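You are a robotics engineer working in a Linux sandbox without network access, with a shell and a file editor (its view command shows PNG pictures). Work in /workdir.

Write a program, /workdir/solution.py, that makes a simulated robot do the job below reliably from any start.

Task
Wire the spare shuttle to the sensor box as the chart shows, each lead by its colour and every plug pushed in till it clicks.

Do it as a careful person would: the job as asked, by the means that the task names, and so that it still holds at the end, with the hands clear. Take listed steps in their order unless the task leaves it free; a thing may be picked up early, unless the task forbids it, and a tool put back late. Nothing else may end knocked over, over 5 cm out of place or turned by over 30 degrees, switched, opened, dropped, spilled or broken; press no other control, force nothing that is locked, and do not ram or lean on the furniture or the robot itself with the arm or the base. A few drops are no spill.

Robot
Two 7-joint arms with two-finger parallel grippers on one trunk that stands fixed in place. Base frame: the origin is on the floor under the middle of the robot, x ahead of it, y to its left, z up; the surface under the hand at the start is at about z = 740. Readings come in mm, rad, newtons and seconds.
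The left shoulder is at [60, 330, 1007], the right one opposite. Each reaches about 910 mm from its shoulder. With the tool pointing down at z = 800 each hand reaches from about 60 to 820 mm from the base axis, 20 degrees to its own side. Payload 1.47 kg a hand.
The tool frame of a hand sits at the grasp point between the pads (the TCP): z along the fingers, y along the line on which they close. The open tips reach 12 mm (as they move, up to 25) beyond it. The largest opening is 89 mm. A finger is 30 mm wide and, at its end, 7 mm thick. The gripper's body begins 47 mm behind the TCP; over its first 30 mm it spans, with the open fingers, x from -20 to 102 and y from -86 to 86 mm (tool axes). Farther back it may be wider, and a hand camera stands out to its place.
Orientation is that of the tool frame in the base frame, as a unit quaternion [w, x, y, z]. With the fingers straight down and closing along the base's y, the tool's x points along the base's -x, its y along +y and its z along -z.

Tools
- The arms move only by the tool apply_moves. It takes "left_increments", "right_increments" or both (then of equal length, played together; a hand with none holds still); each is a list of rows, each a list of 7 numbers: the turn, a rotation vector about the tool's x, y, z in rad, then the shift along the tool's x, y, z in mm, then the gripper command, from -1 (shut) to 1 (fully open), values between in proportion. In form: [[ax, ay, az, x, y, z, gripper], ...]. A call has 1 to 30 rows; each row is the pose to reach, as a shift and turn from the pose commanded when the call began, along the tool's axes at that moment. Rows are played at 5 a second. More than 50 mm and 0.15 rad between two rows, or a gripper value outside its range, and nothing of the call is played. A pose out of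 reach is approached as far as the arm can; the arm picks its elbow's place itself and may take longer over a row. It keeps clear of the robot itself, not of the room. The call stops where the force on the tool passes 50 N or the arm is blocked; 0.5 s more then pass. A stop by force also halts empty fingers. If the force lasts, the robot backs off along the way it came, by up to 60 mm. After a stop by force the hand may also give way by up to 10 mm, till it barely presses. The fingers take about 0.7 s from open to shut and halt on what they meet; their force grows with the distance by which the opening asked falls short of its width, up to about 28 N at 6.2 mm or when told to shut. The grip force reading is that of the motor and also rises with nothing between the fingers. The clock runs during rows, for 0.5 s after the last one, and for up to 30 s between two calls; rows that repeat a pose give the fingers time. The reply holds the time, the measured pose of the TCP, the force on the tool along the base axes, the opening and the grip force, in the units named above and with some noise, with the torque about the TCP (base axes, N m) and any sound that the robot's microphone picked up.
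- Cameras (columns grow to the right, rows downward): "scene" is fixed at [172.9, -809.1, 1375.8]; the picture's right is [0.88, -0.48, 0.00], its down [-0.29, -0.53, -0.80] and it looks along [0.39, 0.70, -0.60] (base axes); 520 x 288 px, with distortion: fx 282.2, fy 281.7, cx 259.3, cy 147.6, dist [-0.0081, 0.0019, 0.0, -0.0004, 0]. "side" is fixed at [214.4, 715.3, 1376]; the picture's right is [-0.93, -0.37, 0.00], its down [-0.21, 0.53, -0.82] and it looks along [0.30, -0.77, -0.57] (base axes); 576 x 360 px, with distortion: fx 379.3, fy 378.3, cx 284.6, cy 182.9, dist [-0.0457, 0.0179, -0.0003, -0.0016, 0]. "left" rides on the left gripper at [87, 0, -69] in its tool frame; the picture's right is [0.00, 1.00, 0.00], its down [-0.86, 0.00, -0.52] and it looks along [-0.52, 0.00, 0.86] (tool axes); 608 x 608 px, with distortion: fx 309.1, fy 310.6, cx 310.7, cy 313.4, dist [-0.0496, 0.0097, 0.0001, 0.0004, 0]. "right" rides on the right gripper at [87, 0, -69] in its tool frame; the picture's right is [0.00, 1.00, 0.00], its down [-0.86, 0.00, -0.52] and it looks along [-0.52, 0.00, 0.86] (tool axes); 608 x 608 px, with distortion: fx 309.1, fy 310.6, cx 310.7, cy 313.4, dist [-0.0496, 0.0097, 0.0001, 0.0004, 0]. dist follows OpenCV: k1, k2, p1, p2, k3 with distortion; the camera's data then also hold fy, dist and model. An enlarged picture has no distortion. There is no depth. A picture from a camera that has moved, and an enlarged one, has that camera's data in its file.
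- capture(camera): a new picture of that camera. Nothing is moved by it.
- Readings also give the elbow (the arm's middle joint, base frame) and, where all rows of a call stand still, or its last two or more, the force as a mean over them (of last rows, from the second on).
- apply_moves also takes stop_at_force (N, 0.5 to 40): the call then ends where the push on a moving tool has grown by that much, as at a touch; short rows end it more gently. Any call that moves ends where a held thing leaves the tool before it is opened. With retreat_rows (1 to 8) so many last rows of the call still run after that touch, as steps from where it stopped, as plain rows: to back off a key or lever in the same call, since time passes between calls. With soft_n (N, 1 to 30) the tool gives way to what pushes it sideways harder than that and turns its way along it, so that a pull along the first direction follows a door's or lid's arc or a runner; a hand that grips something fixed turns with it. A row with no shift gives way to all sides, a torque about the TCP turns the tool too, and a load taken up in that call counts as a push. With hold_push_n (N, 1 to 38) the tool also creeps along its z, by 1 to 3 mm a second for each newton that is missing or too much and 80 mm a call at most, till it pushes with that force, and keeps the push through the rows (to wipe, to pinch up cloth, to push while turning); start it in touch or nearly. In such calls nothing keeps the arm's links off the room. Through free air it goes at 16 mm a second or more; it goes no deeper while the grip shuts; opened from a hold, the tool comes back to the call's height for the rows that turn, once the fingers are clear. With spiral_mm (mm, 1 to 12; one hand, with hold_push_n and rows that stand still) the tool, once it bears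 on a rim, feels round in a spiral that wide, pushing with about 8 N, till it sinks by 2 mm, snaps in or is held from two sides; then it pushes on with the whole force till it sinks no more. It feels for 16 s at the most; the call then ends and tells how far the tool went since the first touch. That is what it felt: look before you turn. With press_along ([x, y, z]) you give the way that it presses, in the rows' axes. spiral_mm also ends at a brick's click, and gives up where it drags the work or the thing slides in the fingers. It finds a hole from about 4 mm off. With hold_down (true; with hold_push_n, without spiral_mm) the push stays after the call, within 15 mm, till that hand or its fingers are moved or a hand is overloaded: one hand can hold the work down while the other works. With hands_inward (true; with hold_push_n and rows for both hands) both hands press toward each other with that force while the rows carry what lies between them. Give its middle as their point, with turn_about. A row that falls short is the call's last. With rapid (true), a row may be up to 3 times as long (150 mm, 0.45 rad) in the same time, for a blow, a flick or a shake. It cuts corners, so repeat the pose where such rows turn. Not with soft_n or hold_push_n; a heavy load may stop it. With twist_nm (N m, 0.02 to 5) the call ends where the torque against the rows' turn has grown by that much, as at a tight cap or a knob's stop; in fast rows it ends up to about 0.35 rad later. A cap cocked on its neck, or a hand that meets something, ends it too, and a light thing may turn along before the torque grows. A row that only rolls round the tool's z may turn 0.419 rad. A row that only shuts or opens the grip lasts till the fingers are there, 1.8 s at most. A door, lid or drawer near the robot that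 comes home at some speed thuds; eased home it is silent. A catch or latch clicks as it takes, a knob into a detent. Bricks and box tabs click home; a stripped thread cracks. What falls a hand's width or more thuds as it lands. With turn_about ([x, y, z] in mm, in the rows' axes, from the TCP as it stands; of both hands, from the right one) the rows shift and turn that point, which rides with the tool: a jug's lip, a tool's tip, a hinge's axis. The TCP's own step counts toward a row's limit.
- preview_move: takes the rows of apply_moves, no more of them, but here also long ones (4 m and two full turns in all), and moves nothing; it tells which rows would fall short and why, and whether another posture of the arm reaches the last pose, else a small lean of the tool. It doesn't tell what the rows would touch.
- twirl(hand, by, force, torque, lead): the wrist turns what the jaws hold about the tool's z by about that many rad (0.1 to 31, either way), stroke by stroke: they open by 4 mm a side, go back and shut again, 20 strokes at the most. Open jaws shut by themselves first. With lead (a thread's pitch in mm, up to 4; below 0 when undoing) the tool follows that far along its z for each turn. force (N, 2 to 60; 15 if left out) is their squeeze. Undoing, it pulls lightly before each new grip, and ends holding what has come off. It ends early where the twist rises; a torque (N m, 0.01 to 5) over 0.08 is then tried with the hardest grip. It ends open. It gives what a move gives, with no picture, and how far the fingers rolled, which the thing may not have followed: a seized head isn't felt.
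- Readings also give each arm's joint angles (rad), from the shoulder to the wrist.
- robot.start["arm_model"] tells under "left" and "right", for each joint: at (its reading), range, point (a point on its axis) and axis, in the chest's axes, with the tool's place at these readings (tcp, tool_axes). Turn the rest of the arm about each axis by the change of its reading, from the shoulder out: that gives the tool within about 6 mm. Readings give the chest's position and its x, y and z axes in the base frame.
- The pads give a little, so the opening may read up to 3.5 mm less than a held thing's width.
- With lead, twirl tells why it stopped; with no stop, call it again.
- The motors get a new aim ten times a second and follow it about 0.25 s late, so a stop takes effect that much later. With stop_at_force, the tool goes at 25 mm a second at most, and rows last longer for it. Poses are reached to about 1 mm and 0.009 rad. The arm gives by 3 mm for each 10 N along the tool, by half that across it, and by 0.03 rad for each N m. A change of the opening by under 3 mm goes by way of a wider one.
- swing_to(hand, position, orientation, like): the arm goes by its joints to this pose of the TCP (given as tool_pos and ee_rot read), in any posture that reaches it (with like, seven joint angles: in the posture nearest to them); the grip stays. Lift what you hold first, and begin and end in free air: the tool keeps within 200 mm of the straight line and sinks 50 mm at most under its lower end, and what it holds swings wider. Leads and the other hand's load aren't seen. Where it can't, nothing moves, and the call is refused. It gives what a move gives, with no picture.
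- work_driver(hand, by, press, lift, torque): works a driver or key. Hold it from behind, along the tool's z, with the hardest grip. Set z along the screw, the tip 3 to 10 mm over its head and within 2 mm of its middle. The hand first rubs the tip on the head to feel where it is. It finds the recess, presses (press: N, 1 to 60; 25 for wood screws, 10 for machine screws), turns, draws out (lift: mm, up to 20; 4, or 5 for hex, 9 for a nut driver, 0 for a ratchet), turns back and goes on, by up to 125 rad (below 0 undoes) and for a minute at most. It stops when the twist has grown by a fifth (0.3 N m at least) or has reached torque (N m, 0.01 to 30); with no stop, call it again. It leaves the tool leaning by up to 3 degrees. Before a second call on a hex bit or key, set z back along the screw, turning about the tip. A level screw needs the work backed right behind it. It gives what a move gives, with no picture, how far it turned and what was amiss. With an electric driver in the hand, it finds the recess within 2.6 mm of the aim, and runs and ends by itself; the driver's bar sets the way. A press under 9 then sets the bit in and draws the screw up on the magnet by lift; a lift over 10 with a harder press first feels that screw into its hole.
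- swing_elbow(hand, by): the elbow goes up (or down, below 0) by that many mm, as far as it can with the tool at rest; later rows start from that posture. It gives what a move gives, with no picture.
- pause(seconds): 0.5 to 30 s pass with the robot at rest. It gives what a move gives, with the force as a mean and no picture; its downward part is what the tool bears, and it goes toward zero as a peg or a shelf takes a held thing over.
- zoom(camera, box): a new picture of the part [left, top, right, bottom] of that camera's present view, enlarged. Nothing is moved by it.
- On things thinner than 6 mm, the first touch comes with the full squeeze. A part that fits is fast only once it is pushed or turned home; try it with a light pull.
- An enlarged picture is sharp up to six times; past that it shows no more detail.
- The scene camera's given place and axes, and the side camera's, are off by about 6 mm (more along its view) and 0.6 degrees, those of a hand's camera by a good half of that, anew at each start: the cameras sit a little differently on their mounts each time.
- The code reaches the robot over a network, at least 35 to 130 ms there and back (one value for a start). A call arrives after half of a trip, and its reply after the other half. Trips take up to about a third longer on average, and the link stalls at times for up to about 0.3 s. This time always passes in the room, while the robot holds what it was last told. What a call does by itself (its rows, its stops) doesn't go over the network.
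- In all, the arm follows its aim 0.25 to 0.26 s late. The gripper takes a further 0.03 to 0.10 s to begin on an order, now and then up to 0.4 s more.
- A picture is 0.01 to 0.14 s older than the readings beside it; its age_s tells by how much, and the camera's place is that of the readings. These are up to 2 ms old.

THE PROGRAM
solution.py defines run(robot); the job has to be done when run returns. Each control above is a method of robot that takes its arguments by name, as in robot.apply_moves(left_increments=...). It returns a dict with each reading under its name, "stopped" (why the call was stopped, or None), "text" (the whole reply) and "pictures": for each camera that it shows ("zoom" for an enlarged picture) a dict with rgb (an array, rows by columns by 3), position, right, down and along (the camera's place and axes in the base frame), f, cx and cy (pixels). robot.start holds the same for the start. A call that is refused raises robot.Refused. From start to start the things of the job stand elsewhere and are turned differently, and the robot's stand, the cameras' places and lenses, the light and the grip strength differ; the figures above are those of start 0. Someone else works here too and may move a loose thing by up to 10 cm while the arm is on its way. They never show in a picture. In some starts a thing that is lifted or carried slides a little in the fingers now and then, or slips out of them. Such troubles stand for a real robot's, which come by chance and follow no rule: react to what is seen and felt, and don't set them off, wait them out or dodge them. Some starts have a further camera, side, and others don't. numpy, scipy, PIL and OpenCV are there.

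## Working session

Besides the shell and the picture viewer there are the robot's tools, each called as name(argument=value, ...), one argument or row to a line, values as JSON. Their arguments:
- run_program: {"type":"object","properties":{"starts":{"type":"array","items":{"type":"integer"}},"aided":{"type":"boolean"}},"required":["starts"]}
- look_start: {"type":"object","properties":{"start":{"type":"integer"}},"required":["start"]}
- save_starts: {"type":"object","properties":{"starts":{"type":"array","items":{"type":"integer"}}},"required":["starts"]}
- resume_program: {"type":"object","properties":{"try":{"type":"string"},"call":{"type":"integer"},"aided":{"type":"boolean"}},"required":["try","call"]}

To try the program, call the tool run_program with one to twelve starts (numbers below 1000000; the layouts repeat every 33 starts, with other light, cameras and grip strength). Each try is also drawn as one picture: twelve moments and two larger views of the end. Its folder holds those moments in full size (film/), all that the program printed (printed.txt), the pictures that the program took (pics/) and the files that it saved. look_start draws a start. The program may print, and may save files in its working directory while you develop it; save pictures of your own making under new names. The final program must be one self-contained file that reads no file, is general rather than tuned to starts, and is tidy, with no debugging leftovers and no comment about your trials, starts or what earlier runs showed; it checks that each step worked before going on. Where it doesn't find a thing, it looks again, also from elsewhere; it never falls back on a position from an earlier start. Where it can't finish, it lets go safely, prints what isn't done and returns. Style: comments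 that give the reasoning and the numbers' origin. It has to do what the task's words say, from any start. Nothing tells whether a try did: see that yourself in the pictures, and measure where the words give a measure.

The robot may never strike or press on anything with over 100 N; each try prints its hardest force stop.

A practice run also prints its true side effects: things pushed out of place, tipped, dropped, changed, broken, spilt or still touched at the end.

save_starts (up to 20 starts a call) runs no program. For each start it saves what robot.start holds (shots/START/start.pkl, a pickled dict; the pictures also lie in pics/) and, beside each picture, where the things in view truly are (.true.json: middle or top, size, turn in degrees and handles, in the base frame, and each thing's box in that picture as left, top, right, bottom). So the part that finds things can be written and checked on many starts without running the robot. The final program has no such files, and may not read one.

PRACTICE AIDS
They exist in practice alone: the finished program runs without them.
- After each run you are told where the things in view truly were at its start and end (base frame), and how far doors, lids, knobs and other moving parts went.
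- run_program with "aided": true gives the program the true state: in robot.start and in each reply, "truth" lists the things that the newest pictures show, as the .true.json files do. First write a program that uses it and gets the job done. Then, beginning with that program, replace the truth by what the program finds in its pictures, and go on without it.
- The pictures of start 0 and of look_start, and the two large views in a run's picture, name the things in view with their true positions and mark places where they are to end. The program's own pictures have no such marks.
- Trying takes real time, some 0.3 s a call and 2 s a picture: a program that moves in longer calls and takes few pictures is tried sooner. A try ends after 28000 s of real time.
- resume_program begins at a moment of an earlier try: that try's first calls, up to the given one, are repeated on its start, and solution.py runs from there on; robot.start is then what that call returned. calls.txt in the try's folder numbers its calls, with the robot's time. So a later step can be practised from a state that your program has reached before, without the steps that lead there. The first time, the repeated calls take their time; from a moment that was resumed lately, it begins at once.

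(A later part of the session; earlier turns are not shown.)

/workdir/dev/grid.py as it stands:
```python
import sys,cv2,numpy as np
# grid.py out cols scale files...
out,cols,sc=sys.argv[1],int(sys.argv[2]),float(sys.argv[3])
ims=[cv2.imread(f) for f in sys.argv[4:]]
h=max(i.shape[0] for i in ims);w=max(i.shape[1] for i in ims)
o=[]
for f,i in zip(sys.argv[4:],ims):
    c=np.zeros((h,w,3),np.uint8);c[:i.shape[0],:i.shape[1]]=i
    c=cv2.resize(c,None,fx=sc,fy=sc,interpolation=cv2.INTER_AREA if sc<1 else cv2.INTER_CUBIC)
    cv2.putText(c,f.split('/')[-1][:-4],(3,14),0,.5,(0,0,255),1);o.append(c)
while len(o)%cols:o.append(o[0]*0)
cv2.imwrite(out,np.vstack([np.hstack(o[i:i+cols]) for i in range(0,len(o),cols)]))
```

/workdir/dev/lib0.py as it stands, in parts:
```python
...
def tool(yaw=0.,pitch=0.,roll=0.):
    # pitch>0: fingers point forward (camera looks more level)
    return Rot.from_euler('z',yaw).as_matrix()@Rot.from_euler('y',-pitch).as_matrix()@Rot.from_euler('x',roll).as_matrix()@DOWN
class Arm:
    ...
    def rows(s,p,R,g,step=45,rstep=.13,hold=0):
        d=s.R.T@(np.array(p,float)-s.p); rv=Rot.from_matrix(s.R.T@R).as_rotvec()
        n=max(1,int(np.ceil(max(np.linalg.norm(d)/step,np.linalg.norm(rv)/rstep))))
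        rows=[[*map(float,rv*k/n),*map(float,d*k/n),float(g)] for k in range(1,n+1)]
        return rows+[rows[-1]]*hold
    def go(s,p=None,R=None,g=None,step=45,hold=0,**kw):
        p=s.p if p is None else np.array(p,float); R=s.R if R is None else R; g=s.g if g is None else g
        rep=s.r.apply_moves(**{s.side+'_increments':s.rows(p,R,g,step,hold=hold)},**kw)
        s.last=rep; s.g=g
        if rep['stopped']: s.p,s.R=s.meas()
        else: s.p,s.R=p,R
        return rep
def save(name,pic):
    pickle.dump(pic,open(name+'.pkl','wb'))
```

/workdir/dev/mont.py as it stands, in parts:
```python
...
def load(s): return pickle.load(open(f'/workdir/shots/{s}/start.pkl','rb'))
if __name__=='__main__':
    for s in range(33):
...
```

View /workdir/dev/g.png

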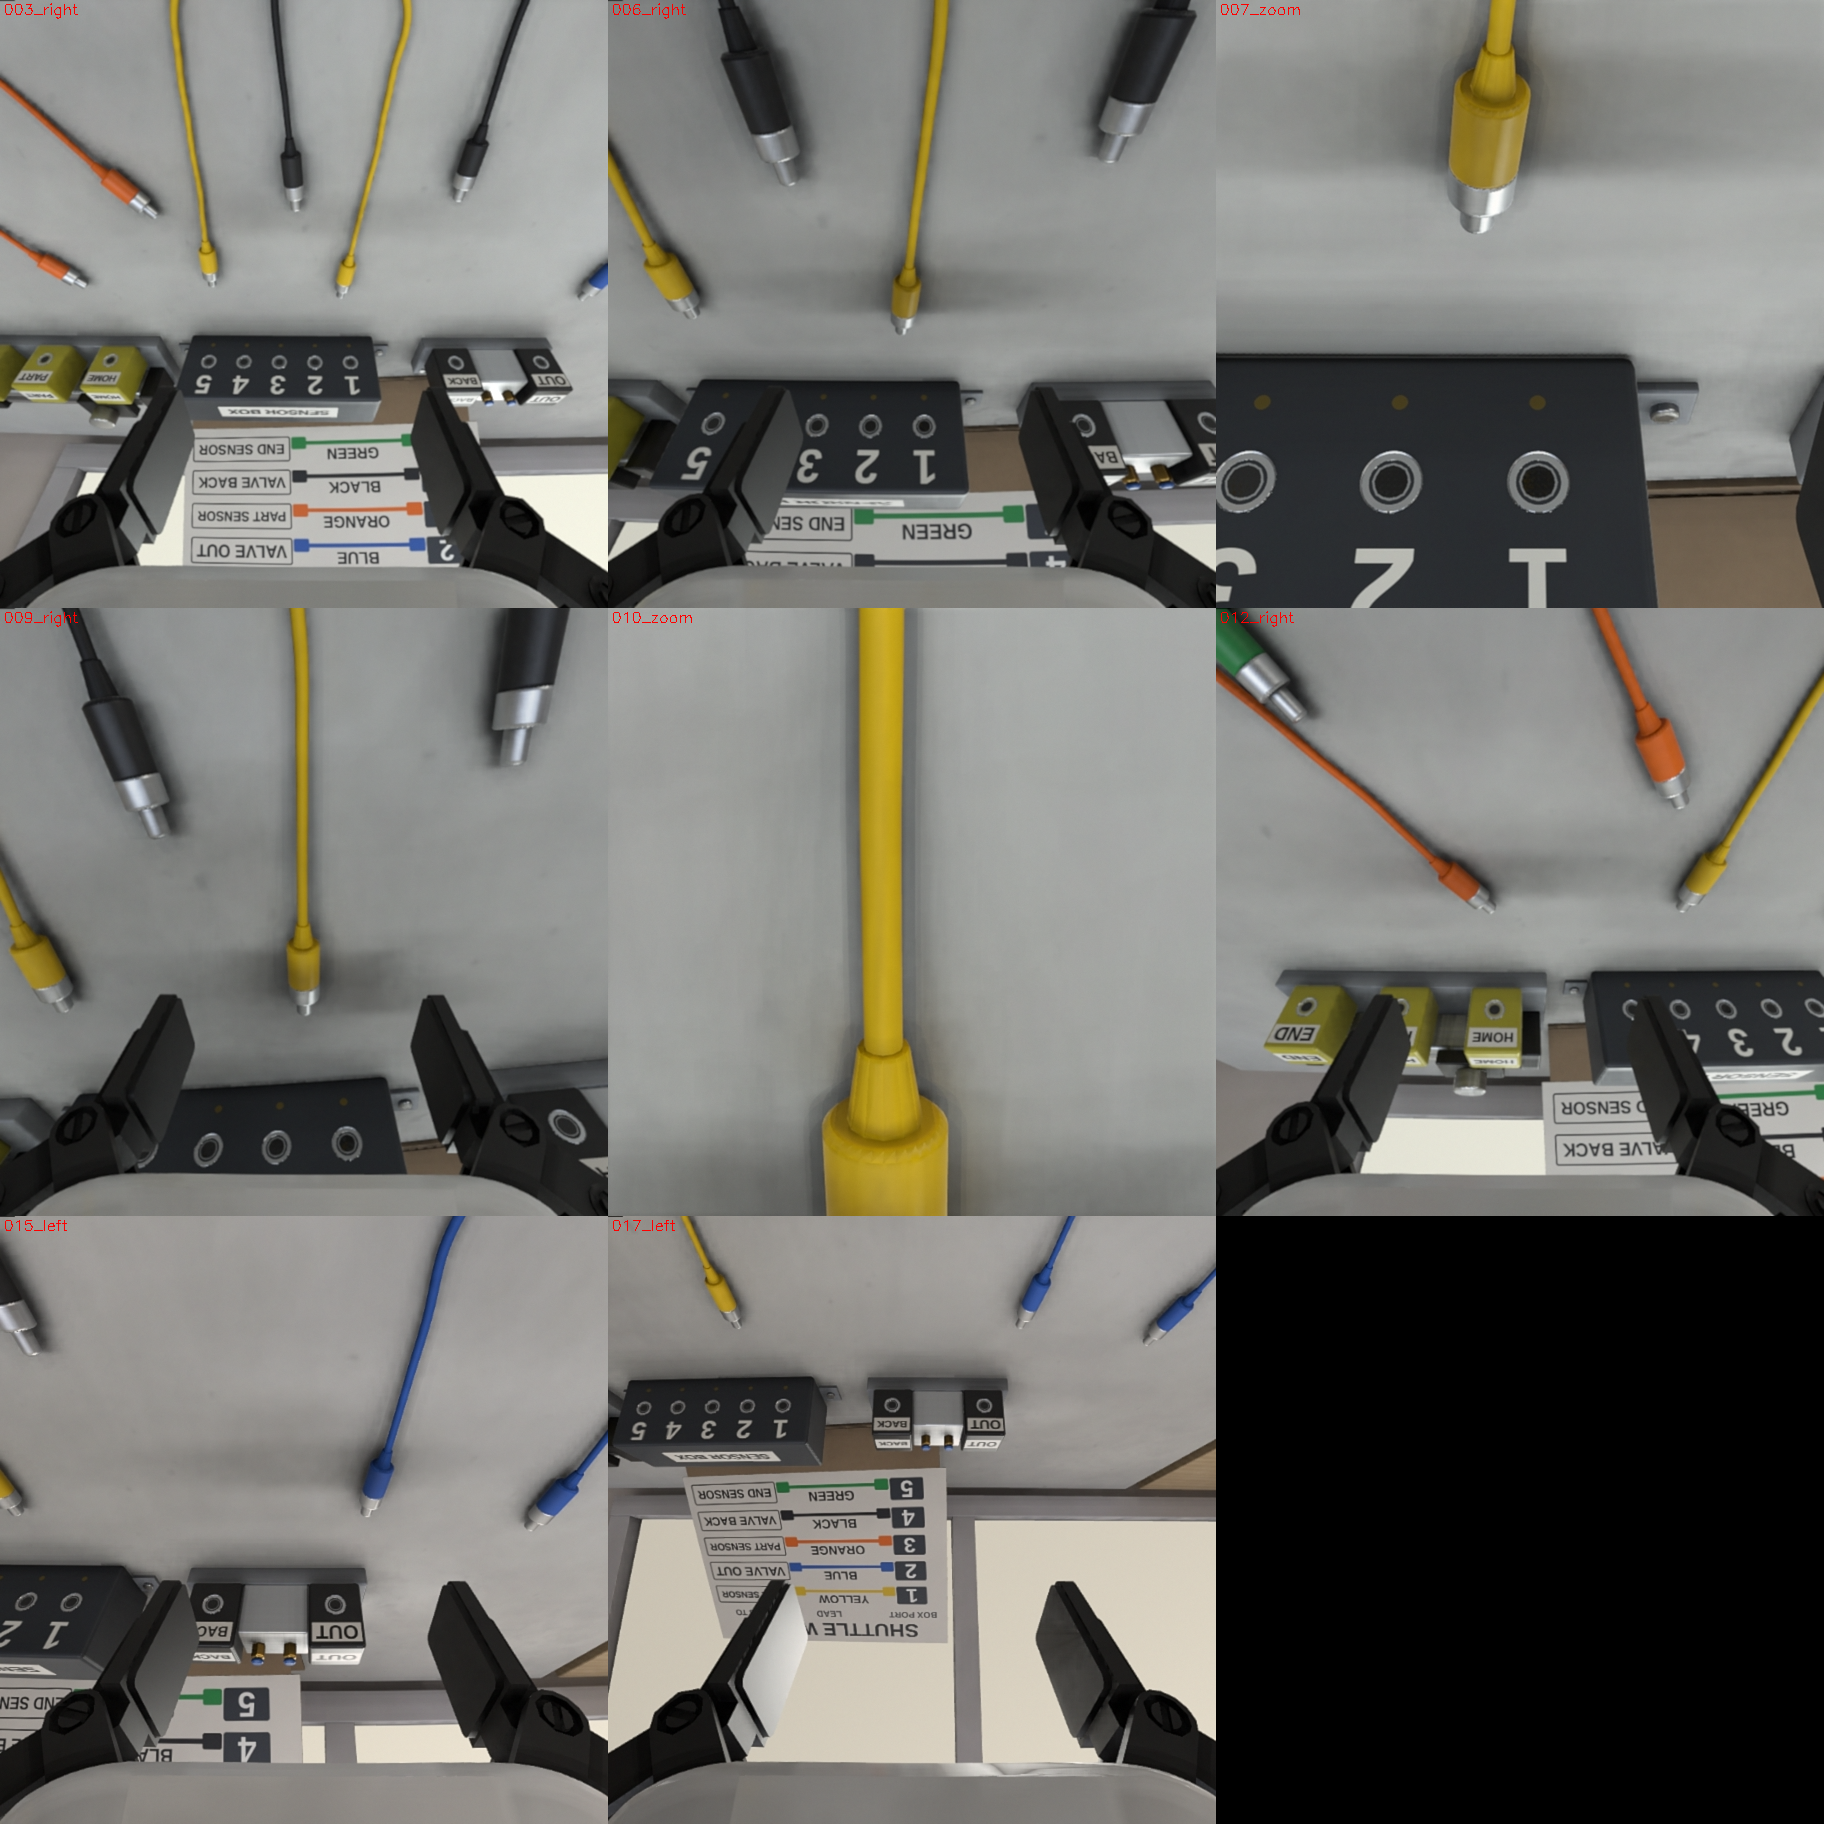

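```bash
cd /workdir; cat > dev/cam0.py <<'E'
import numpy as np,cv2,pickle,json
class Cam:
    def __init__(s,p):
        s.rgb=p.get('rgb');s.c=np.array(p['position'],float);s.R=np.array([p['right'],p['down'],p['along']],float).T
        s.K=np.array([[p['f'],0,p['cx']],[0,p.get('fy',p['f']),p['cy']],[0,0,1]]);s.d=np.array(p.get('dist',[0]*5),float)
    def ray(s,uv):
        n=cv2.undistortPoints(np.array(uv,float).reshape(-1,1,2),s.K,s.d).reshape(-1,2)
        v=np.c_[n,np.ones(len(n))]@s.R.T; return v/np.linalg.norm(v,axis=1,keepdims=True)
    def proj(s,P):
        q=(np.array(P,float).reshape(-1,3)-s.c)@s.R
        return cv2.projectPoints(q,np.zeros(3),np.zeros(3),s.K,s.d)[0].reshape(-1,2)
    def onz(s,uv,z):
        v=s.ray(uv); return s.c+v*((z-s.c[2])/v[:,2])[:,None]
def tri(obs):
    A=np.zeros((3,3));b=np.zeros(3)
    for c,uv in obs:
        v=c.ray(uv)[0];M=np.eye(3)-np.outer(v,v);A+=M;b+=M@c.c
    P=np.linalg.solve(A,b); return P,[np.round(c.proj(P)[0]-uv,1).tolist() for c,uv in obs]
def ld(base):
    p=json.load(open(base+'.json'));p['rgb']=cv2.imread(base+'.png')[...,::-1].copy();return p
E
python3 - <<'E'
import sys; sys.path.insert(0,'/workdir/dev')
from cam0 import *
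np.set_printoptions(precision=1,suppress=True)
a=[Cam(pickle.load(open(f'/workdir/runs/003_start0/a{i}.pkl','rb'))) for i in range(8)]
print('1',tri([(a[0],(350,362)),(a[1],(316,426)),(a[2],(322,481)),(a[3],(346,534))]))
print('2',tri([(a[0],(314,362)),(a[1],(262,426)),(a[2],(175,481)),(a[3],(276,539)),(a[5],(555,401))]))
print('3',tri([(a[0],(279,362)),(a[1],(209,425)),(a[3],(208,542)),(a[5],(509,401))]))
print('5',tri([(a[0],(208,361)),(a[1],(105,424))]))
print('home',tri([(a[0],(110,359)),(a[5],(278,401))]))
print('back',tri([(a[0],(456,362)),(a[1],(475,425)),(a[3],(567,518))]))
print('back L',tri([(a[6],(212,388)),(a[7],(284,189))]))
print('out L',tri([(a[6],(335,388)),(a[7],(376,189))]))
print('1 L',tri([(a[6],(71,386)),(a[7],(175,189))]))
z=785
print(a[5].onz([(278,401),(185,399),(90,398)],z))
print(a[0].onz([(350,362),(314,362),(279,362),(244,361),(208,361),(456,362),(541,362),(110,359),(44,359)],z))
print('boxtop', tri([(a[0],(379,402)),(a[1],(360,487))]), tri([(a[0],(373,337)),(a[1],(352,381))]))
# black plug: tip, collar front, collar back, body back, relief back
print(a[3].onz([(159,226),(148,197),(137,166),(106,90),(91,52)],747.5))
E
```

```text
1 (array([690.2,  -3.5, 781.2]), [[-0.5, -0.6], [-0.1, -0.5], [-1.8, -3.7], [2.4, 4.2]])
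2 (array([692.9, -43.4, 780.6]), [[-0.2, 0.1], [0.1, -0.0], [-1.9, -1.8], [1.2, 4.1], [-0.3, -2.0]])
3 (array([693.5, -83.4, 780. ]), [[-0.6, -0.2], [0.0, 0.0], [0.9, 3.2], [-0.1, -1.6]])
5 (array([ 692.1, -162.7,  780.8]), [[0.1, 0.2], [-0.2, -0.3]])
home (array([ 692.3, -277.9,  780.1]), [[-0.3, 0.7], [0.3, -1.0]])
back (array([697.3, 119.2, 777.8]), [[-1.0, 0.3], [0.4, -1.5], [2.3, 1.7]])
back L (array([678.5, 121.8, 781.8]), [[0.3, 0.5], [-0.2, -0.4]])
out L (array([680.6, 220.9, 780.3]), [[0.2, 0.2], [-0.1, -0.2]])
1 L (array([677.2,   4.7, 781.6]), [[0.1, 0.3], [-0.1, -0.2]])
[[ 684.  -277.1  785. ]
 [ 681.9 -351.2  785. ]
 [ 682.8 -430.1  785. ]]
[[ 685.5   -3.7  785. ]
 [ 685.7  -43.3  785. ]
 [ 686.1  -81.7  785. ]
 [ 684.6 -120.1  785. ]
 [ 685.2 -160.2  785. ]
 [ 685.6  114.   785. ]
 [ 686.3  212.2  785. ]
 [ 683.4 -270.9  785. ]
 [ 685.2 -350.2  785. ]]
boxtop (array([717.5,  29. , 816.4]), [[-0.2, -0.1], [0.3, 0.1]]) (array([697.2,  28.1, 741. ]), [[-0.7, -0.3], [1.1, 0.5]])
[[523.2 -60.2 747.5]
 [512.9 -60.5 747.5]
 [502.9 -60.5 747.5]
 [481.2 -61.9 747.5]
 [471.8 -62.4 747.5]]
```

```bash
cd /workdir; cat dev/lib0.py > solution.py; cat >> solution.py <<'E'
CAM=np.array([87.,0,-69]); ALONG=np.array([-.5175,0,.8557]); DN=np.array([-.8557,0,-.5175])
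def brief(r,s):
    print(r['clock'],r[s+'_tool_pos'],r[s+'_ee_rot'],'F',r[s+'_ft_force'],'w',r[s+'_gripper_width'],r[s+'_finger_force'],r['stopped'],[k for k in r if k not in r0 and 'allow' not in k])
def view(T,d,yaw,pitch,roll=0,up=.2):
    R=tool(yaw,pitch,roll); v=R@(ALONG-up*DN); v/=np.linalg.norm(v)
    return np.array(T)-d*v-R@CAM,R
def run(robot):
    global r0; r0=robot.start
    L=Arm(robot,'left');R=Arm(robot,'right')
    L.go([380,380,1050],tool())
    n=0
    for A,T,other in((R,[685,-180,780],None),(L,[685,80,780],R)):
        if other: other.go([380,-380,1050],tool())
        for d,yaw,pitch,roll in[(330,0,.5,0),(300,.5,.6,0),(300,-.5,.6,0),(220,0,.3,0),(260,0,.7,.4),(260,0,.7,-.4),(260,0,.1,0),(260,0,.9,0)]:
            p,Rm=view(T,d,yaw,pitch,roll)
            if n==0: print(robot.preview_move(**{A.side+'_increments':A.rows(p,Rm,1)}))
            r=A.go(p,Rm,hold=3); print(np.round(p,1)); brief(r,A.side)
            r=robot.capture(camera=A.side); brief(r,A.side); save(f'c{n}',(A.side,r['pictures'][A.side],r[A.side+'_tool_pos'],r[A.side+'_ee_rot'])); n+=1
    L.go([380,380,1050],tool())
    print(robot.preview_move(right_increments=R.rows([800,200,800],tool(),1))['text'])
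    yaw=np.radians(-7); u=np.array([np.cos(yaw),np.sin(yaw),0]); P=np.array([586,-12,747.5])-u*6
    R.go(P+[0,0,100],tool(yaw),g=-.2); r=R.go(P+[0,0,40],hold=3); brief(r,'right')
    r=robot.capture(camera='right')
    r=R.go(P+[0,0,5],stop_at_force=5,step=4); print(r['text'])
    r=R.go(R.p+[0,0,2.5],hold=2); brief(r,'right')
    r=robot.capture(camera='right')
    r=R.go(g=-1,hold=3); brief(r,'right')
    r=robot.zoom(camera='right',box=[230,250,390,410])
    r=R.go(R.p+[0,0,32.5],hold=3); brief(r,'right');print([t for t in r['truth'] if t['name']=='yellow plug'])
    r=robot.capture(camera='right');print([t for t in r['truth'] if t['name']=='yellow plug'])
    r=robot.zoom(camera='right',box=[230,280,390,440])
    r=R.go([630,-1,R.p[2]],tool(),hold=3); brief(r,'right')
    r=robot.capture(camera='right');print([t for t in r['truth'] if t['name']=='yellow plug'])
    r=robot.zoom(camera='right',box=[230,300,390,460])
E
```

```text
(no output)
```

run_program(
  starts=[0],
  aided=true,
)

```text
start 0: the program crashed; ended at 4 s after 4 calls; force stops 0; side effects: none; picture: runs/004_start0/film.png
truly, at the start (base frame, mm): yellow lead middle [442.0, -60.0, 743.0]; yellow plug middle [586.0, -12.0, 747.0], turned -97.0 degrees; yellow plug middle [571.0, -139.0, 747.0], turned -97.0 degrees; blue lead middle [457.0, 321.0, 743.0]; blue plug middle [601.0, 369.0, 747.0], turned -96.0 degrees; blue plug middle [587.0, 242.0, 747.0], turned -96.0 degrees; orange lead middle [430.0, -321.0, 743.0]; orange plug middle [500.0, -186.0, 747.0], turned -53.0 degrees; orange plug middle [578.0, -288.0, 747.0], turned -53.0 degrees; black lead middle [348.0, -1.0, 740.0]; black plug middle [480.0, 69.0, 747.0], turned -90.0 degrees; black plug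 middle [490.0, -58.0, 747.0], turned -87.0 degrees; green lead middle [370.0, -481.0, 741.0]; green plug middle [460.0, -357.0, 748.0], turned -61.0 degrees; green plug middle [521.0, -470.0, 747.0], turned -61.0 degrees
truly, at the end (base frame, mm): yellow lead middle [442.0, -60.0, 743.0]; yellow plug middle [586.0, -12.0, 747.0], turned -97.0 degrees; yellow plug middle [571.0, -139.0, 747.0], turned -97.0 degrees; blue lead middle [457.0, 321.0, 743.0]; blue plug middle [601.0, 369.0, 747.0], turned -96.0 degrees; blue plug middle [587.0, 242.0, 747.0], turned -96.0 degrees; orange lead middle [430.0, -321.0, 743.0]; orange plug middle [500.0, -186.0, 747.0], turned -53.0 degrees; orange plug middle [578.0, -288.0, 747.0], turned -53.0 degrees; black lead middle [348.0, -1.0, 740.0]; black plug middle [480.0, 69.0, 747.0], turned -90.0 degrees; black plug middle [490.0, -58.0, 747.0], turned -87.0 degrees; green lead middle [370.0, -481.0, 741.0]; green plug middle [460.0, -357.0, 748.0], turned -61.0 degrees; green plug middle [521.0, -470.0, 747.0], turned -61.0 degrees; wiring chart middle [885.0, -15.0, 899.0], turned -85.0 degrees
 'tilt': 90, 'foot_top_z': [740.0, 755.0]}, {'name': 'blue plug', 'centre': [587.0, 242.0, 747.0], 'size': [15.0, 15.0, 53.0], 'yaw': -96.0, 'tilt': 90, 'foot_top_z': [740.0, 755.0]}, {'name': 'orange lead', 'centre': [430.0, -321.0, 743.0], 'corners': [[345.0, -329.0, 742.0], [410.0, -399.0, 742.0], [559.0, -303.0, 747.0], [481.0, -201.0, 747.0]], 'top_z': 747.0}, {'name': 'orange plug', 'centre': [500.0, -186.0, 747.0], 'size': [15.0, 15.0, 53.0], 'yaw': -53.0, 'tilt': 90, 'foot_top_z': [740.0, 755.0]}, {'name': 'orange plug', 'centre': [578.0, -288.0, 747.0], 'size': [15.0, 15.0, 53.0], 'yaw': -53.0, 'tilt': 90, 'foot_top_z':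 [740.0, 755.0]}, {'name': 'black lead', 'centre': [348.0, -1.0, 740.0], 'corners': [[279.0, 48.0, 732.0], [283.0, -54.0, 735.0], [465.0, -59.0, 747.0], [455.0, 68.0, 747.0]], 'top_z': 747.0}, {'name': 'black plug', 'centre': [480.0, 69.0, 747.0], 'size': [15.0, 15.0, 53.0], 'yaw': -90.0, 'tilt': 90, 'foot_top_z': [740.0, 755.0]}, {'name': 'black plug', 'centre': [490.0, -58.0, 747.0], 'size': [15.0, 15.0, 53.0], 'yaw': -87.0, 'tilt': 90, 'foot_top_z': [739.0, 756.0]}, {'name': 'green lead', 'centre': [370.0, -481.0, 741.0], 'corners': [[289.0, -466.0, 732.0], [333.0, -557.0, 741.0], [499.0, -482.0, 747.0], [438.0, -368.0, 749.0]], 'top_z': 749.0}, {'name': 'green plug', 'centre': [460.0, -357.0, 748.0], 'size': [15.0, 15.0, 53.0], 'yaw': -61.0, 'tilt': 88, 'foot_top_z': [739.0, 757.0]}, {'name': 'green plug', 'centre': [521.0, -470.0, 747.0], 'size': [15.0, 15.0, 53.0], 'yaw': -61.0, 'tilt': 90, 'foot_top_z': [739.0, 756.0]}], 'pictures': {}}
[ 547.3 -180.   979.8]
4.3 [545.5, -179.2, 979.9] [0.248, 0.002, 0.969, 0.0] F [0.3, -0.9, -0.1] w 89.1 0.0 None ['left_mean force', 'right_mean force']
Traceback (most recent call last):
  File "solution.py", line 46, in run
    r=robot.capture(camera=A.side); brief(r,A.side); save(f'c{n}',(A.side,r['pictures'][A.side],r[A.side+'_tool_pos'],r[A.side+'_ee_rot'])); n+=1
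                                    ~~~~~^^^^^^^^^^
  File "solution.py", line 31, in brief
    print(r['clock'],r[s+'_tool_pos'],r[s+'_ee_rot'],'F',r[s+'_ft_force'],'w',r[s+'_gripper_width'],r[s+'_finger_force'],r['stopped'],[k for k in r if k not in r0 and 'allow' not in k])
          ~^^^^^^^^^
KeyError: 'clock'
```

```bash
cd /workdir; head -c 600 runs/004_start0/printed.txt; python3 - <<'E'
s=open('solution.py').read()
s=s.replace("r=robot.capture(camera=A.side); brief(r,A.side); save(f'c{n}',(A.side,r['pictures'][A.side],r[A.side+'_tool_pos'],r[A.side+'_ee_rot']))","c=robot.capture(camera=A.side); save(f'c{n}',(A.side,c['pictures'][A.side],r[A.side+'_tool_pos'],r[A.side+'_ee_rot']))")
s=s.replace("            if n==0: print(robot.preview_move(**{A.side+'_increments':A.rows(p,Rm,1)}))\n","")
open('solution.py','w').write(s)
E
```

```text
{'stopped': None, 'text': 'every row is in reach', 'every row is in reach': '', 'truth': [{'name': 'yellow lead', 'centre': [442.0, -60.0, 743.0], 'corners': [[373.0, -102.0, 742.0], [547.0, -136.0, 747.0], [562.0, -9.0, 747.0], [380.0, -4.0, 742.0]], 'top_z': 747.0}, {'name': 'yellow plug', 'centre': [586.0, -12.0, 747.0], 'size': [15.0, 15.0, 53.0], 'yaw': -97.0, 'tilt': 90, 'foot_top_z': [740.0, 755.0]}, {'name': 'yellow plug', 'centre': [571.0, -139.0, 747.0], 'size': [15.0, 15.0, 53.0], 'yaw': -97.0, 'tilt': 90, 'foot_top_z': [740.0, 755.0]}, {'name': 'blue lead', 'centre': [457.0, 321.0,
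```

run_program(
  starts=[0],
  aided=true,
)

```text
start 0: the program ran to its end; ended at 64 s after 50 calls; force stops 0; side effects: sr yellow lead a is still touched; picture: runs/005_start0/film.png
truly, at the start (base frame, mm): yellow lead middle [442.0, -60.0, 743.0]; yellow plug middle [586.0, -12.0, 747.0], turned -97.0 degrees; yellow plug middle [571.0, -139.0, 747.0], turned -97.0 degrees; blue lead middle [457.0, 321.0, 743.0]; blue plug middle [601.0, 369.0, 747.0], turned -96.0 degrees; blue plug middle [587.0, 242.0, 747.0], turned -96.0 degrees; orange lead middle [430.0, -321.0, 743.0]; orange plug middle [500.0, -186.0, 747.0], turned -53.0 degrees; orange plug middle [578.0, -288.0, 747.0], turned -53.0 degrees; black lead middle [348.0, -1.0, 740.0]; black plug middle [480.0, 69.0, 747.0], turned -90.0 degrees; black plug middle [490.0, -58.0, 747.0], turned -87.0 degrees; green lead middle [370.0, -481.0, 741.0]; green plug middle [460.0, -357.0, 748.0], turned -61.0 degrees; green plug middle [521.0, -470.0, 747.0], turned -61.0 degrees
truly, at the end (base frame, mm): yellow lead middle [473.0, -55.0, 750.0]; yellow plug middle [640.0, -2.0, 780.0], turned -90.0 degrees; yellow plug middle [574.0, -139.0, 748.0], turned -94.0 degrees; blue lead middle [457.0, 321.0, 743.0]; blue plug middle [601.0, 369.0, 747.0], turned -96.0 degrees; blue plug middle [587.0, 242.0, 747.0], turned -96.0 degrees; orange lead middle [430.0, -321.0, 743.0]; orange plug middle [500.0, -186.0, 747.0], turned -53.0 degrees; orange plug middle [578.0, -288.0, 747.0], turned -53.0 degrees; black lead middle [357.0, 5.0, 740.0]; black plug middle [480.0, 69.0, 748.0], turned -90.0 degrees; black plug middle [509.0, -41.0, 748.0], turned -92.0 degrees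; green lead middle [370.0, -481.0, 741.0]; green plug middle [460.0, -357.0, 748.0], turned -61.0 degrees; green plug middle [521.0, -470.0, 747.0], turned -61.0 degrees; wiring chart middle [885.0, -15.0, 899.0], turned -85.0 degrees
hes the last pose from here)
55.3 [578.7, -13.8, 787.3] [-0.001, 0.061, 0.998, 0.0] F [-0.1, -0.2, -0.1] w 35.3 0.0 None ['left_mean force', 'right_mean force']
clock: 57.5
left_tool_pos: [376.5, 377.9, 1049.0]
left_ee_rot: [0.0, -0.001, 1.0, -0.002]
left_ft_force: [0.0, -0.1, 0.1]
left_wrist_torque: [-0.02, 0.0, -0.02]
left_gripper_width: 88.7
left_finger_force: 0.2
left_joint angles: [0.475, -0.627, -0.468, 2.297, -0.267, 1.424, -3.014]
left_elbow: [-48.5, 409.8, 1271.4]
right_tool_pos: [579.6, -11.7, 764.7]
right_ee_rot: [-0.001, 0.061, 0.998, 0.0]
right_ft_force: [0.6, -0.5, 0.2]
right_wrist_torque: [-0.02, -0.06, 0.0]
right_gripper_width: 35.1
right_finger_force: 0.0
right_joint angles: [2.995, -1.012, -2.192, 1.555, -0.908, 1.065, -1.972]
right_elbow: [327.2, -325.1, 1138.6]
right joints allow a turn about the tool's z of: [5.061, -1.222]
chest position: [0.1, 0.0, 1007.1]
chest axes: [[1.0, 0.0, 0.0], [0.0, 1.0, 0.0], [0.0, 0.0, 1.0]]
stopped in row 8 (right hand): the force on the tool changed by as much as was asked; the commanded pose now lies on the row's line, as far along as the tool got
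58.8 [578.8, -11.4, 766.7] [-0.001, 0.061, 0.998, 0.0] F [-1.2, -0.1, 0.1] w 35.6 0.1 None ['left_mean force', 'right_mean force']
60.5 [578.9, -11.3, 767.4] [-0.001, 0.061, 0.998, 0.0] F [-0.1, 0.4, -0.1] w 14.7 27.9 None ['left_mean force', 'right_mean force']
62.0 [578.6, -10.1, 800.7] [-0.001, 0.061, 0.998, 0.0] F [-0.8, 0.7, -0.8] w 14.7 28.2 None ['left_mean force', 'right_mean force']
[{'name': 'yellow plug', 'centre': [586.0, -11.0, 781.0], 'size': [15.0, 15.0, 53.0], 'yaw': -97.0, 'tilt': 90, 'foot_top_z': [773.0, 788.0]}, {'name': 'yellow plug', 'centre': [571.0, -139.0, 748.0], 'size': [15.0, 15.0, 53.0], 'yaw': -97.0, 'tilt': 90, 'foot_top_z': [740.0, 755.0]}]
[{'name': 'yellow plug', 'centre': [586.0, -11.0, 781.0], 'size': [15.0, 15.0, 53.0], 'yaw': -97.0, 'tilt': 90, 'foot_top_z': [773.0, 788.0]}, {'name': 'yellow plug', 'centre': [571.0, -139.0, 748.0], 'size': [15.0, 15.0, 53.0], 'yaw': -97.0, 'tilt': 90, 'foot_top_z': [740.0, 755.0]}]
63.8 [632.3, -2.1, 799.7] [0.002, 0.002, 1.0, -0.002] F [0.1, 0.1, -0.5] w 14.7 27.4 None ['left_mean force', 'right_mean force']
[{'name': 'yellow plug', 'centre': [640.0, -2.0, 780.0], 'size': [15.0, 15.0, 53.0], 'yaw': -90.0, 'tilt': 90, 'foot_top_z': [772.0, 788.0]}, {'name': 'yellow plug', 'centre': [574.0, -139.0, 748.0], 'size': [15.0, 15.0, 53.0], 'yaw': -94.0, 'tilt': 90, 'foot_top_z': [740.0, 755.0]}]
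```

```bash
cd /workdir; head -36 runs/005_start0/printed.txt | cut -c1-400; ls runs/005_start0/pics | tail -16; P=runs/005_start0/pics; python3 dev/grid.py dev/g.png 4 .8 $(ls $P/*.png | tail -7)
```

```text
[ 547.3 -180.   979.8]
5.0 [545.4, -178.8, 979.6] [0.246, -0.002, 0.969, -0.001] F [0.2, -0.3, -0.1] w 89.1 0.0 None ['left_mean force', 'right_mean force']
[ 568.6 -243.6  947.5]
7.1 [567.6, -242.9, 945.3] [0.287, -0.237, 0.925, 0.073] F [0.5, 0.1, -0.1] w 89.1 0.0 None ['left_mean force', 'right_mean force']
[ 568.6 -116.4  947.5]
10.0 [569.2, -115.7, 948.0] [0.284, 0.235, 0.927, -0.074] F [-0.7, 0.0, 0.2] w 89.1 0.2 None ['left_mean force', 'right_mean force']
[ 656.  -180.   915.4]
12.3 [654.6, -179.8, 913.3] [0.149, -0.001, 0.989, 0.0] F [0.4, 0.8, -0.1] w 89.1 0.0 None ['left_mean force', 'right_mean force']
[ 579.8 -248.4  902.8]
14.7 [576.6, -248.6, 901.8] [0.337, -0.069, 0.921, 0.185] F [-0.1, 0.3, 0.9] w 89.1 0.1 None ['left_mean force', 'right_mean force']
[ 579.8 -111.6  902.8]
17.4 [580.9, -111.2, 902.5] [0.337, 0.069, 0.92, -0.187] F [0.2, -0.8, 0.2] w 89.1 0.0 None ['left_mean force', 'right_mean force']
[ 666.2 -180.   954.5]
19.9 [664.4, -179.7, 954.1] [0.051, 0.001, 0.999, 0.001] F [0.5, 0.4, 0.2] w 89.1 0.1 None ['left_mean force', 'right_mean force']
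[ 546.7 -180.   888.1]
22.6 [544.7, -180.5, 888.7] [0.434, 0.0, 0.901, -0.002] F [-0.3, 0.7, -0.4] w 89.1 0.0 None ['left_mean force', 'right_mean force']
[547.3  80.  979.8]
27.8 [548.6, 77.9, 977.9] [0.246, 0.002, 0.969, 0.0] F [-0.6, 0.4, -0.3] w 88.7 0.1 None ['left_mean force', 'right_mean force']
[568.6  16.4 947.5]
30.7 [569.2, 18.3, 948.0] [0.287, -0.237, 0.925, 0.073] F [1.2, 0.5, 0.6] w 88.7 0.0 None ['left_mean force', 'right_mean force']
[568.6 143.6 947.5]
34.9 [569.9, 143.8, 947.3] [0.288, 0.235, 0.926, -0.073] F [0.3, 0.4, 0.2] w 88.7 0.0 None ['left_mean force', 'right_mean force']
[656.   80.  915.4]
37.3 [655.1, 81.3, 915.7] [0.15, 0.0, 0.989, 0.0] F [-0.4, 0.6, -0.5] w 88.7 0.0 None ['left_mean force', 'right_mean force']
[579.8  11.6 902.8]
39.6 [579.6, 12.4, 904.6] [0.336, -0.068, 0.921, 0.187] F [0.7, 0.0, 0.0] w 88.7 0.1 None ['left_mean force', 'right_mean force']
[579.8 148.4 902.8]
42.3 [579.2, 148.1, 902.6] [0.337, 0.067, 0.921, -0.184] F [-0.2, 0.7, -0.3] w 88.7 0.0 None ['left_mean force', 'right_mean force']
[666.2  80.  954.5]
45.4 [667.5, 82.0, 956.0] [0.051, 0.0, 0.999, 0.002] F [0.1, 1.2, -0.6] w 88.7 0.0 None ['left_mean force', 'right_mean force']
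[546.7  80.  888.1]
48.1 [547.5, 79.8, 884.9] [0.436, 0.0, 0.9, 0.001] F [-0.3, -0.1, 0.0] w 88.7 0.0 None ['left_mean force', 'right_mean force']
right hand would fall short: row 13, 14, 15, 16, 17 (row 13: the arm is stretched; short by 42.0 mm and 0.0 rad; no clear posture reaches the last pose from here)
55.3 [578.7, -13.8, 787.3] [-0.001, 0.061, 0.998, 0.0] F [-0.1, -0.2, -0.1] w 35.3 0.0 None ['left_mean force', 'right_mean force']
clock: 57.5
left_tool_pos: [376.5, 377.9, 1049.0]
042_left.json
042_left.png
048_right.json
048_right.png
052_right.json
052_right.png
054_zoom.json
054_zoom.png
056_right.json
056_right.png
057_zoom.json
057_zoom.png
060_right.json
060_right.png
061_zoom.json
061_zoom.png
```

View /workdir/dev/g.png

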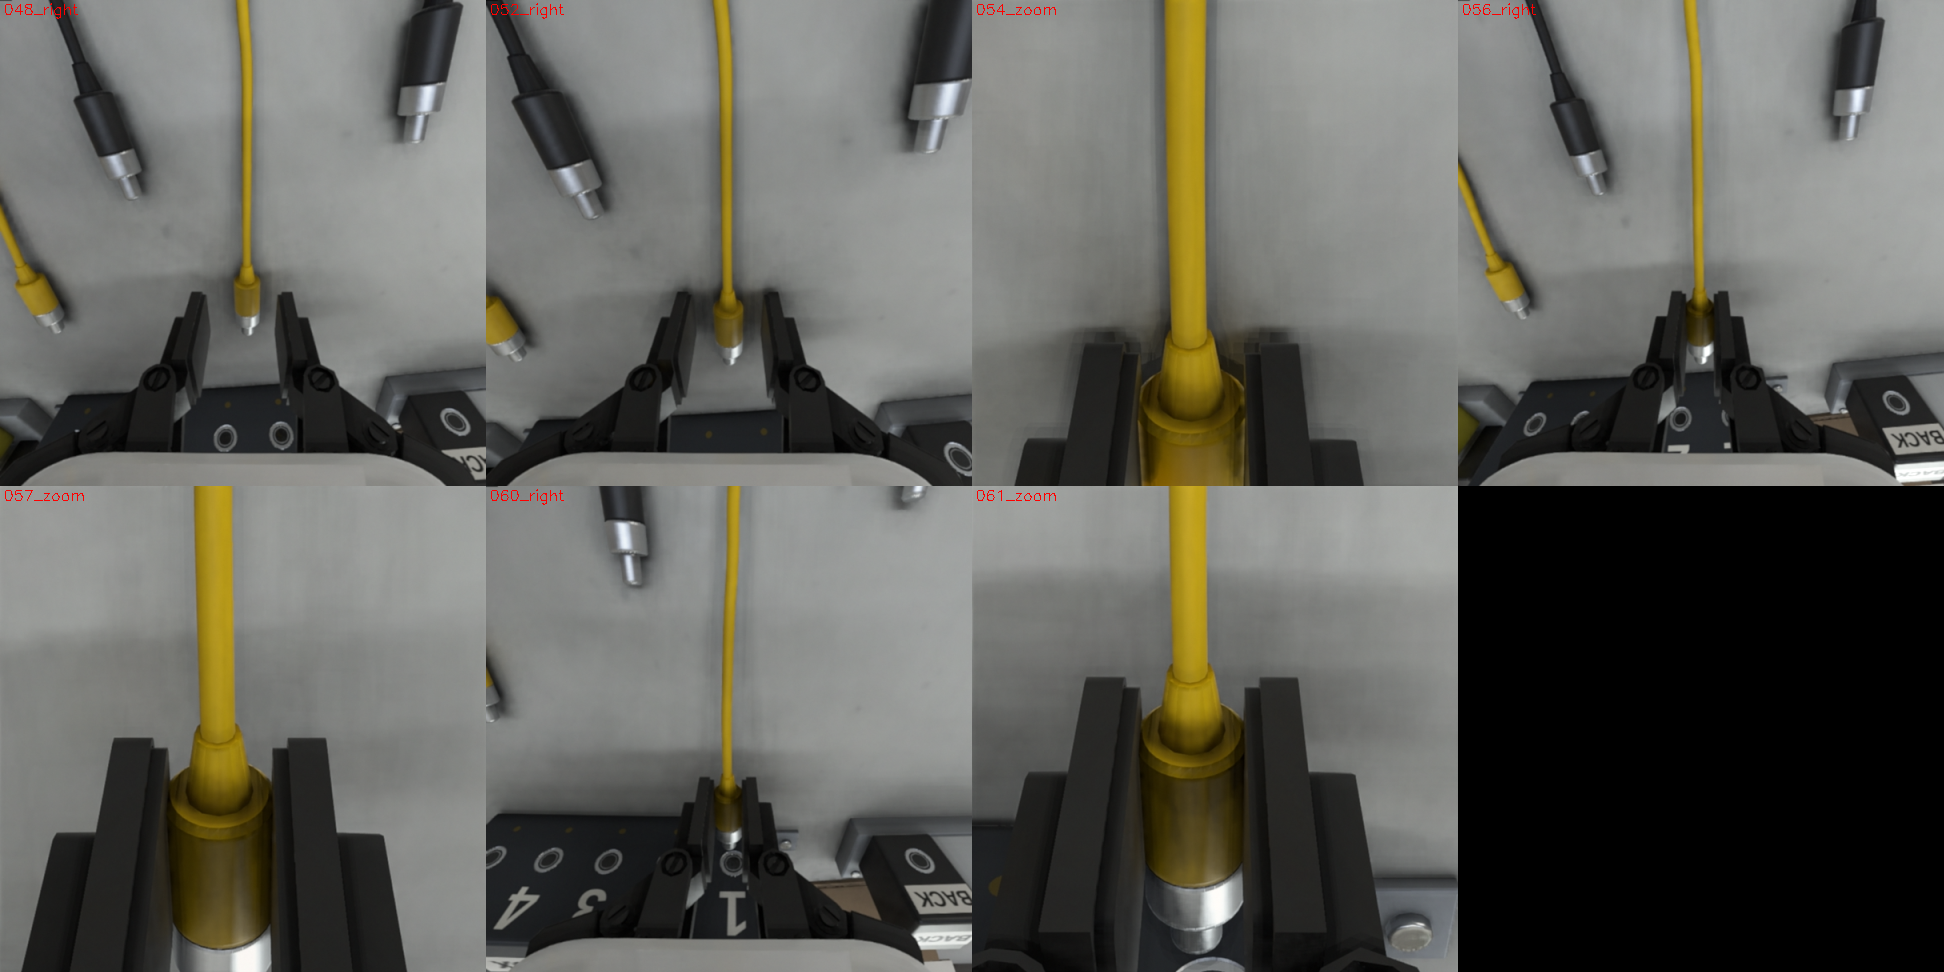

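```bash
cd /workdir; cat > dev/ring0.py <<'E'
import sys; sys.path.insert(0,'/workdir/dev')
from cam0 import *
from scipy.optimize import least_squares
from scipy.spatial.transform import Rotation as Rot
from scipy import ndimage as ni
np.set_printoptions(precision=2,suppress=True,linewidth=150)
def patch(cam,P,yaw,half=16,res=.25):
    s=np.array([-np.sin(yaw),np.cos(yaw),0]); g=np.arange(-half,half+1e-6,res)
    A,B=np.meshgrid(g,g); Q=P+A[...,None]*s+B[...,None]*np.array([0,0,1.])
    uv=cam.proj(Q.reshape(-1,3)).reshape(len(g),len(g),2).astype(np.float32)
    return cv2.remap(cam.rgb,uv[...,0],uv[...,1],cv2.INTER_CUBIC),g,s
def find(cam,P,yaw,half=24):
    im,g,s=patch(cam,P,yaw,half); m=im.min(2).astype(np.float32)
    t=np.arange(-10,10.01,.25); r=np.hypot(*np.meshgrid(t,t)); T=((r>5.6)&(r<8.3)).astype(np.float32); T=cv2.GaussianBlur(T,(0,0),2)
    sc=cv2.matchTemplate(m,T,cv2.TM_CCOEFF_NORMED); _,v,_,(j,i)=cv2.minMaxLoc(sc)
    if 0<i<sc.shape[0]-1 and 0<j<sc.shape[1]-1:
        dj=.5*(sc[i,j-1]-sc[i,j+1])/(sc[i,j-1]-2*sc[i,j]+sc[i,j+1]); di=.5*(sc[i-1,j]-sc[i+1,j])/(sc[i-1,j]-2*sc[i,j]+sc[i+1,j])
    else: return None,0,im
    Q=P+s*(g[0]+10+(j+dj)*.25)+np.array([0,0,g[0]+10+(i+di)*.25])
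    return Q,v,im
if __name__=='__main__':
    S=np.array([[686,y,780] for y in (218,118,0,-40,-80,-120,-160,-275,-355,-435)],float)
    for side,rng in(('right',range(8)),('left',range(8,16))):
        obs=[];cams=[];rows=[]
        for n in rng:
            sd,p,tp,q=pickle.load(open(f'/workdir/runs/005_start0/c{n}.pkl','rb')); c=Cam(p); cams.append(c); row=[]
            for k,P in enumerate(S):
                Q,v,im=find(c,P,0)
                if Q is not None: im=patch(c,Q,0,12)[0]
                else: im=np.zeros((97,97,3),np.uint8)
                cv2.putText(im,f'{v:.2f}',(0,10),0,.4,(255,0,0)); row.append(im)
                if v>.75: obs.append((len(cams)-1,k,c.proj(Q)[0]))
            rows.append(np.hstack(row))
        cv2.imwrite(f'/workdir/dev/r_{side}.png',np.vstack(rows)[...,::-1])
        def res(x):
            dR=Rot.from_rotvec(x[:3]).as_matrix(); X=x[6:].reshape(-1,3); o=[]
            for i,k,uv in obs:
                c=cams[i]; q=((X[k]-c.c)@c.R-x[3:6])@dR
                o+=list(cv2.projectPoints(q[None],np.zeros(3),np.zeros(3),c.K,c.d)[0].ravel()-uv)
            return np.r_[o,(X-S).ravel()/300]
        f=least_squares(res,np.r_[np.zeros(6),S.ravel()],loss='soft_l1',f_scale=.3,x_scale=np.r_[[.003]*3,[1]*33])
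        e=f.fun[:2*len(obs)]; cov=np.linalg.inv(f.jac.T@f.jac)*e.var()
        print(side,len(obs),'rms',e.std(),'rot deg',np.degrees(f.x[:3]),'t',f.x[3:6],'sd',np.sqrt(np.diag(cov))[3:9]); print(f.x[6:].reshape(-1,3))
        for i in range(8): print(i,np.mean([e[2*j:2*j+2] for j,o in enumerate(obs) if o[0]==i],0),sum(o[0]==i for o in obs))
E
python3 dev/ring0.py; python3 dev/grid.py dev/g.png 2 1 dev/r_right.png dev/r_left.png
```

```text
right 63 rms 0.14929050600878668 rot deg [-0.12  0.15 -0.06] t [ 2.64 -6.66 -5.25] sd [ 0.24  0.17  0.36 44.79 44.79 44.79]
[[ 686.    218.    780.  ]
 [ 684.2   119.92  780.49]
 [ 684.55    0.14  780.23]
 [ 684.65  -39.87  780.13]
 [ 684.69  -79.87  780.09]
 [ 684.77 -119.86  780.05]
 [ 684.82 -159.81  779.96]
 [ 684.96 -274.62  779.77]
 [ 685.02 -354.32  779.66]
 [ 685.17 -433.88  779.53]]
0 [0.07 0.1 ] 9
1 [ 0.05 -0.24] 8
2 [-0.06 -0.01] 8
3 [0.12 0.14] 7
4 [ 0.1  -0.26] 8
5 [-0.08  0.03] 8
6 [-0.14  0.1 ] 7
7 [-0.08  0.04] 8
left 55 rms 0.13624577973706906 rot deg [ 0.04  0.13 -0.31] t [-1.37  2.12  1.97] sd [0.24 0.16 0.32 0.16 0.2  0.16]
[[ 683.22  219.21  780.45]
 [ 683.66  119.69  780.38]
 [ 684.      0.33  780.54]
 [ 684.08  -39.45  780.61]
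 [ 684.22  -79.22  780.57]
 [ 684.41 -119.03  780.56]
 [ 684.63 -158.98  780.51]
 [ 685.68 -275.17  780.06]
 [ 685.85 -355.07  780.05]
 [ 686.   -435.    780.  ]]
0 [-0.    0.02] 7
1 [-0.13 -0.12] 6
2 [-0.07 -0.09] 7
3 [ 0.1  -0.03] 6
4 [-0.19 -0.01] 6
5 [0.05 0.13] 9
6 [ 0.14 -0.09] 7
7 [0.02 0.16] 7
```

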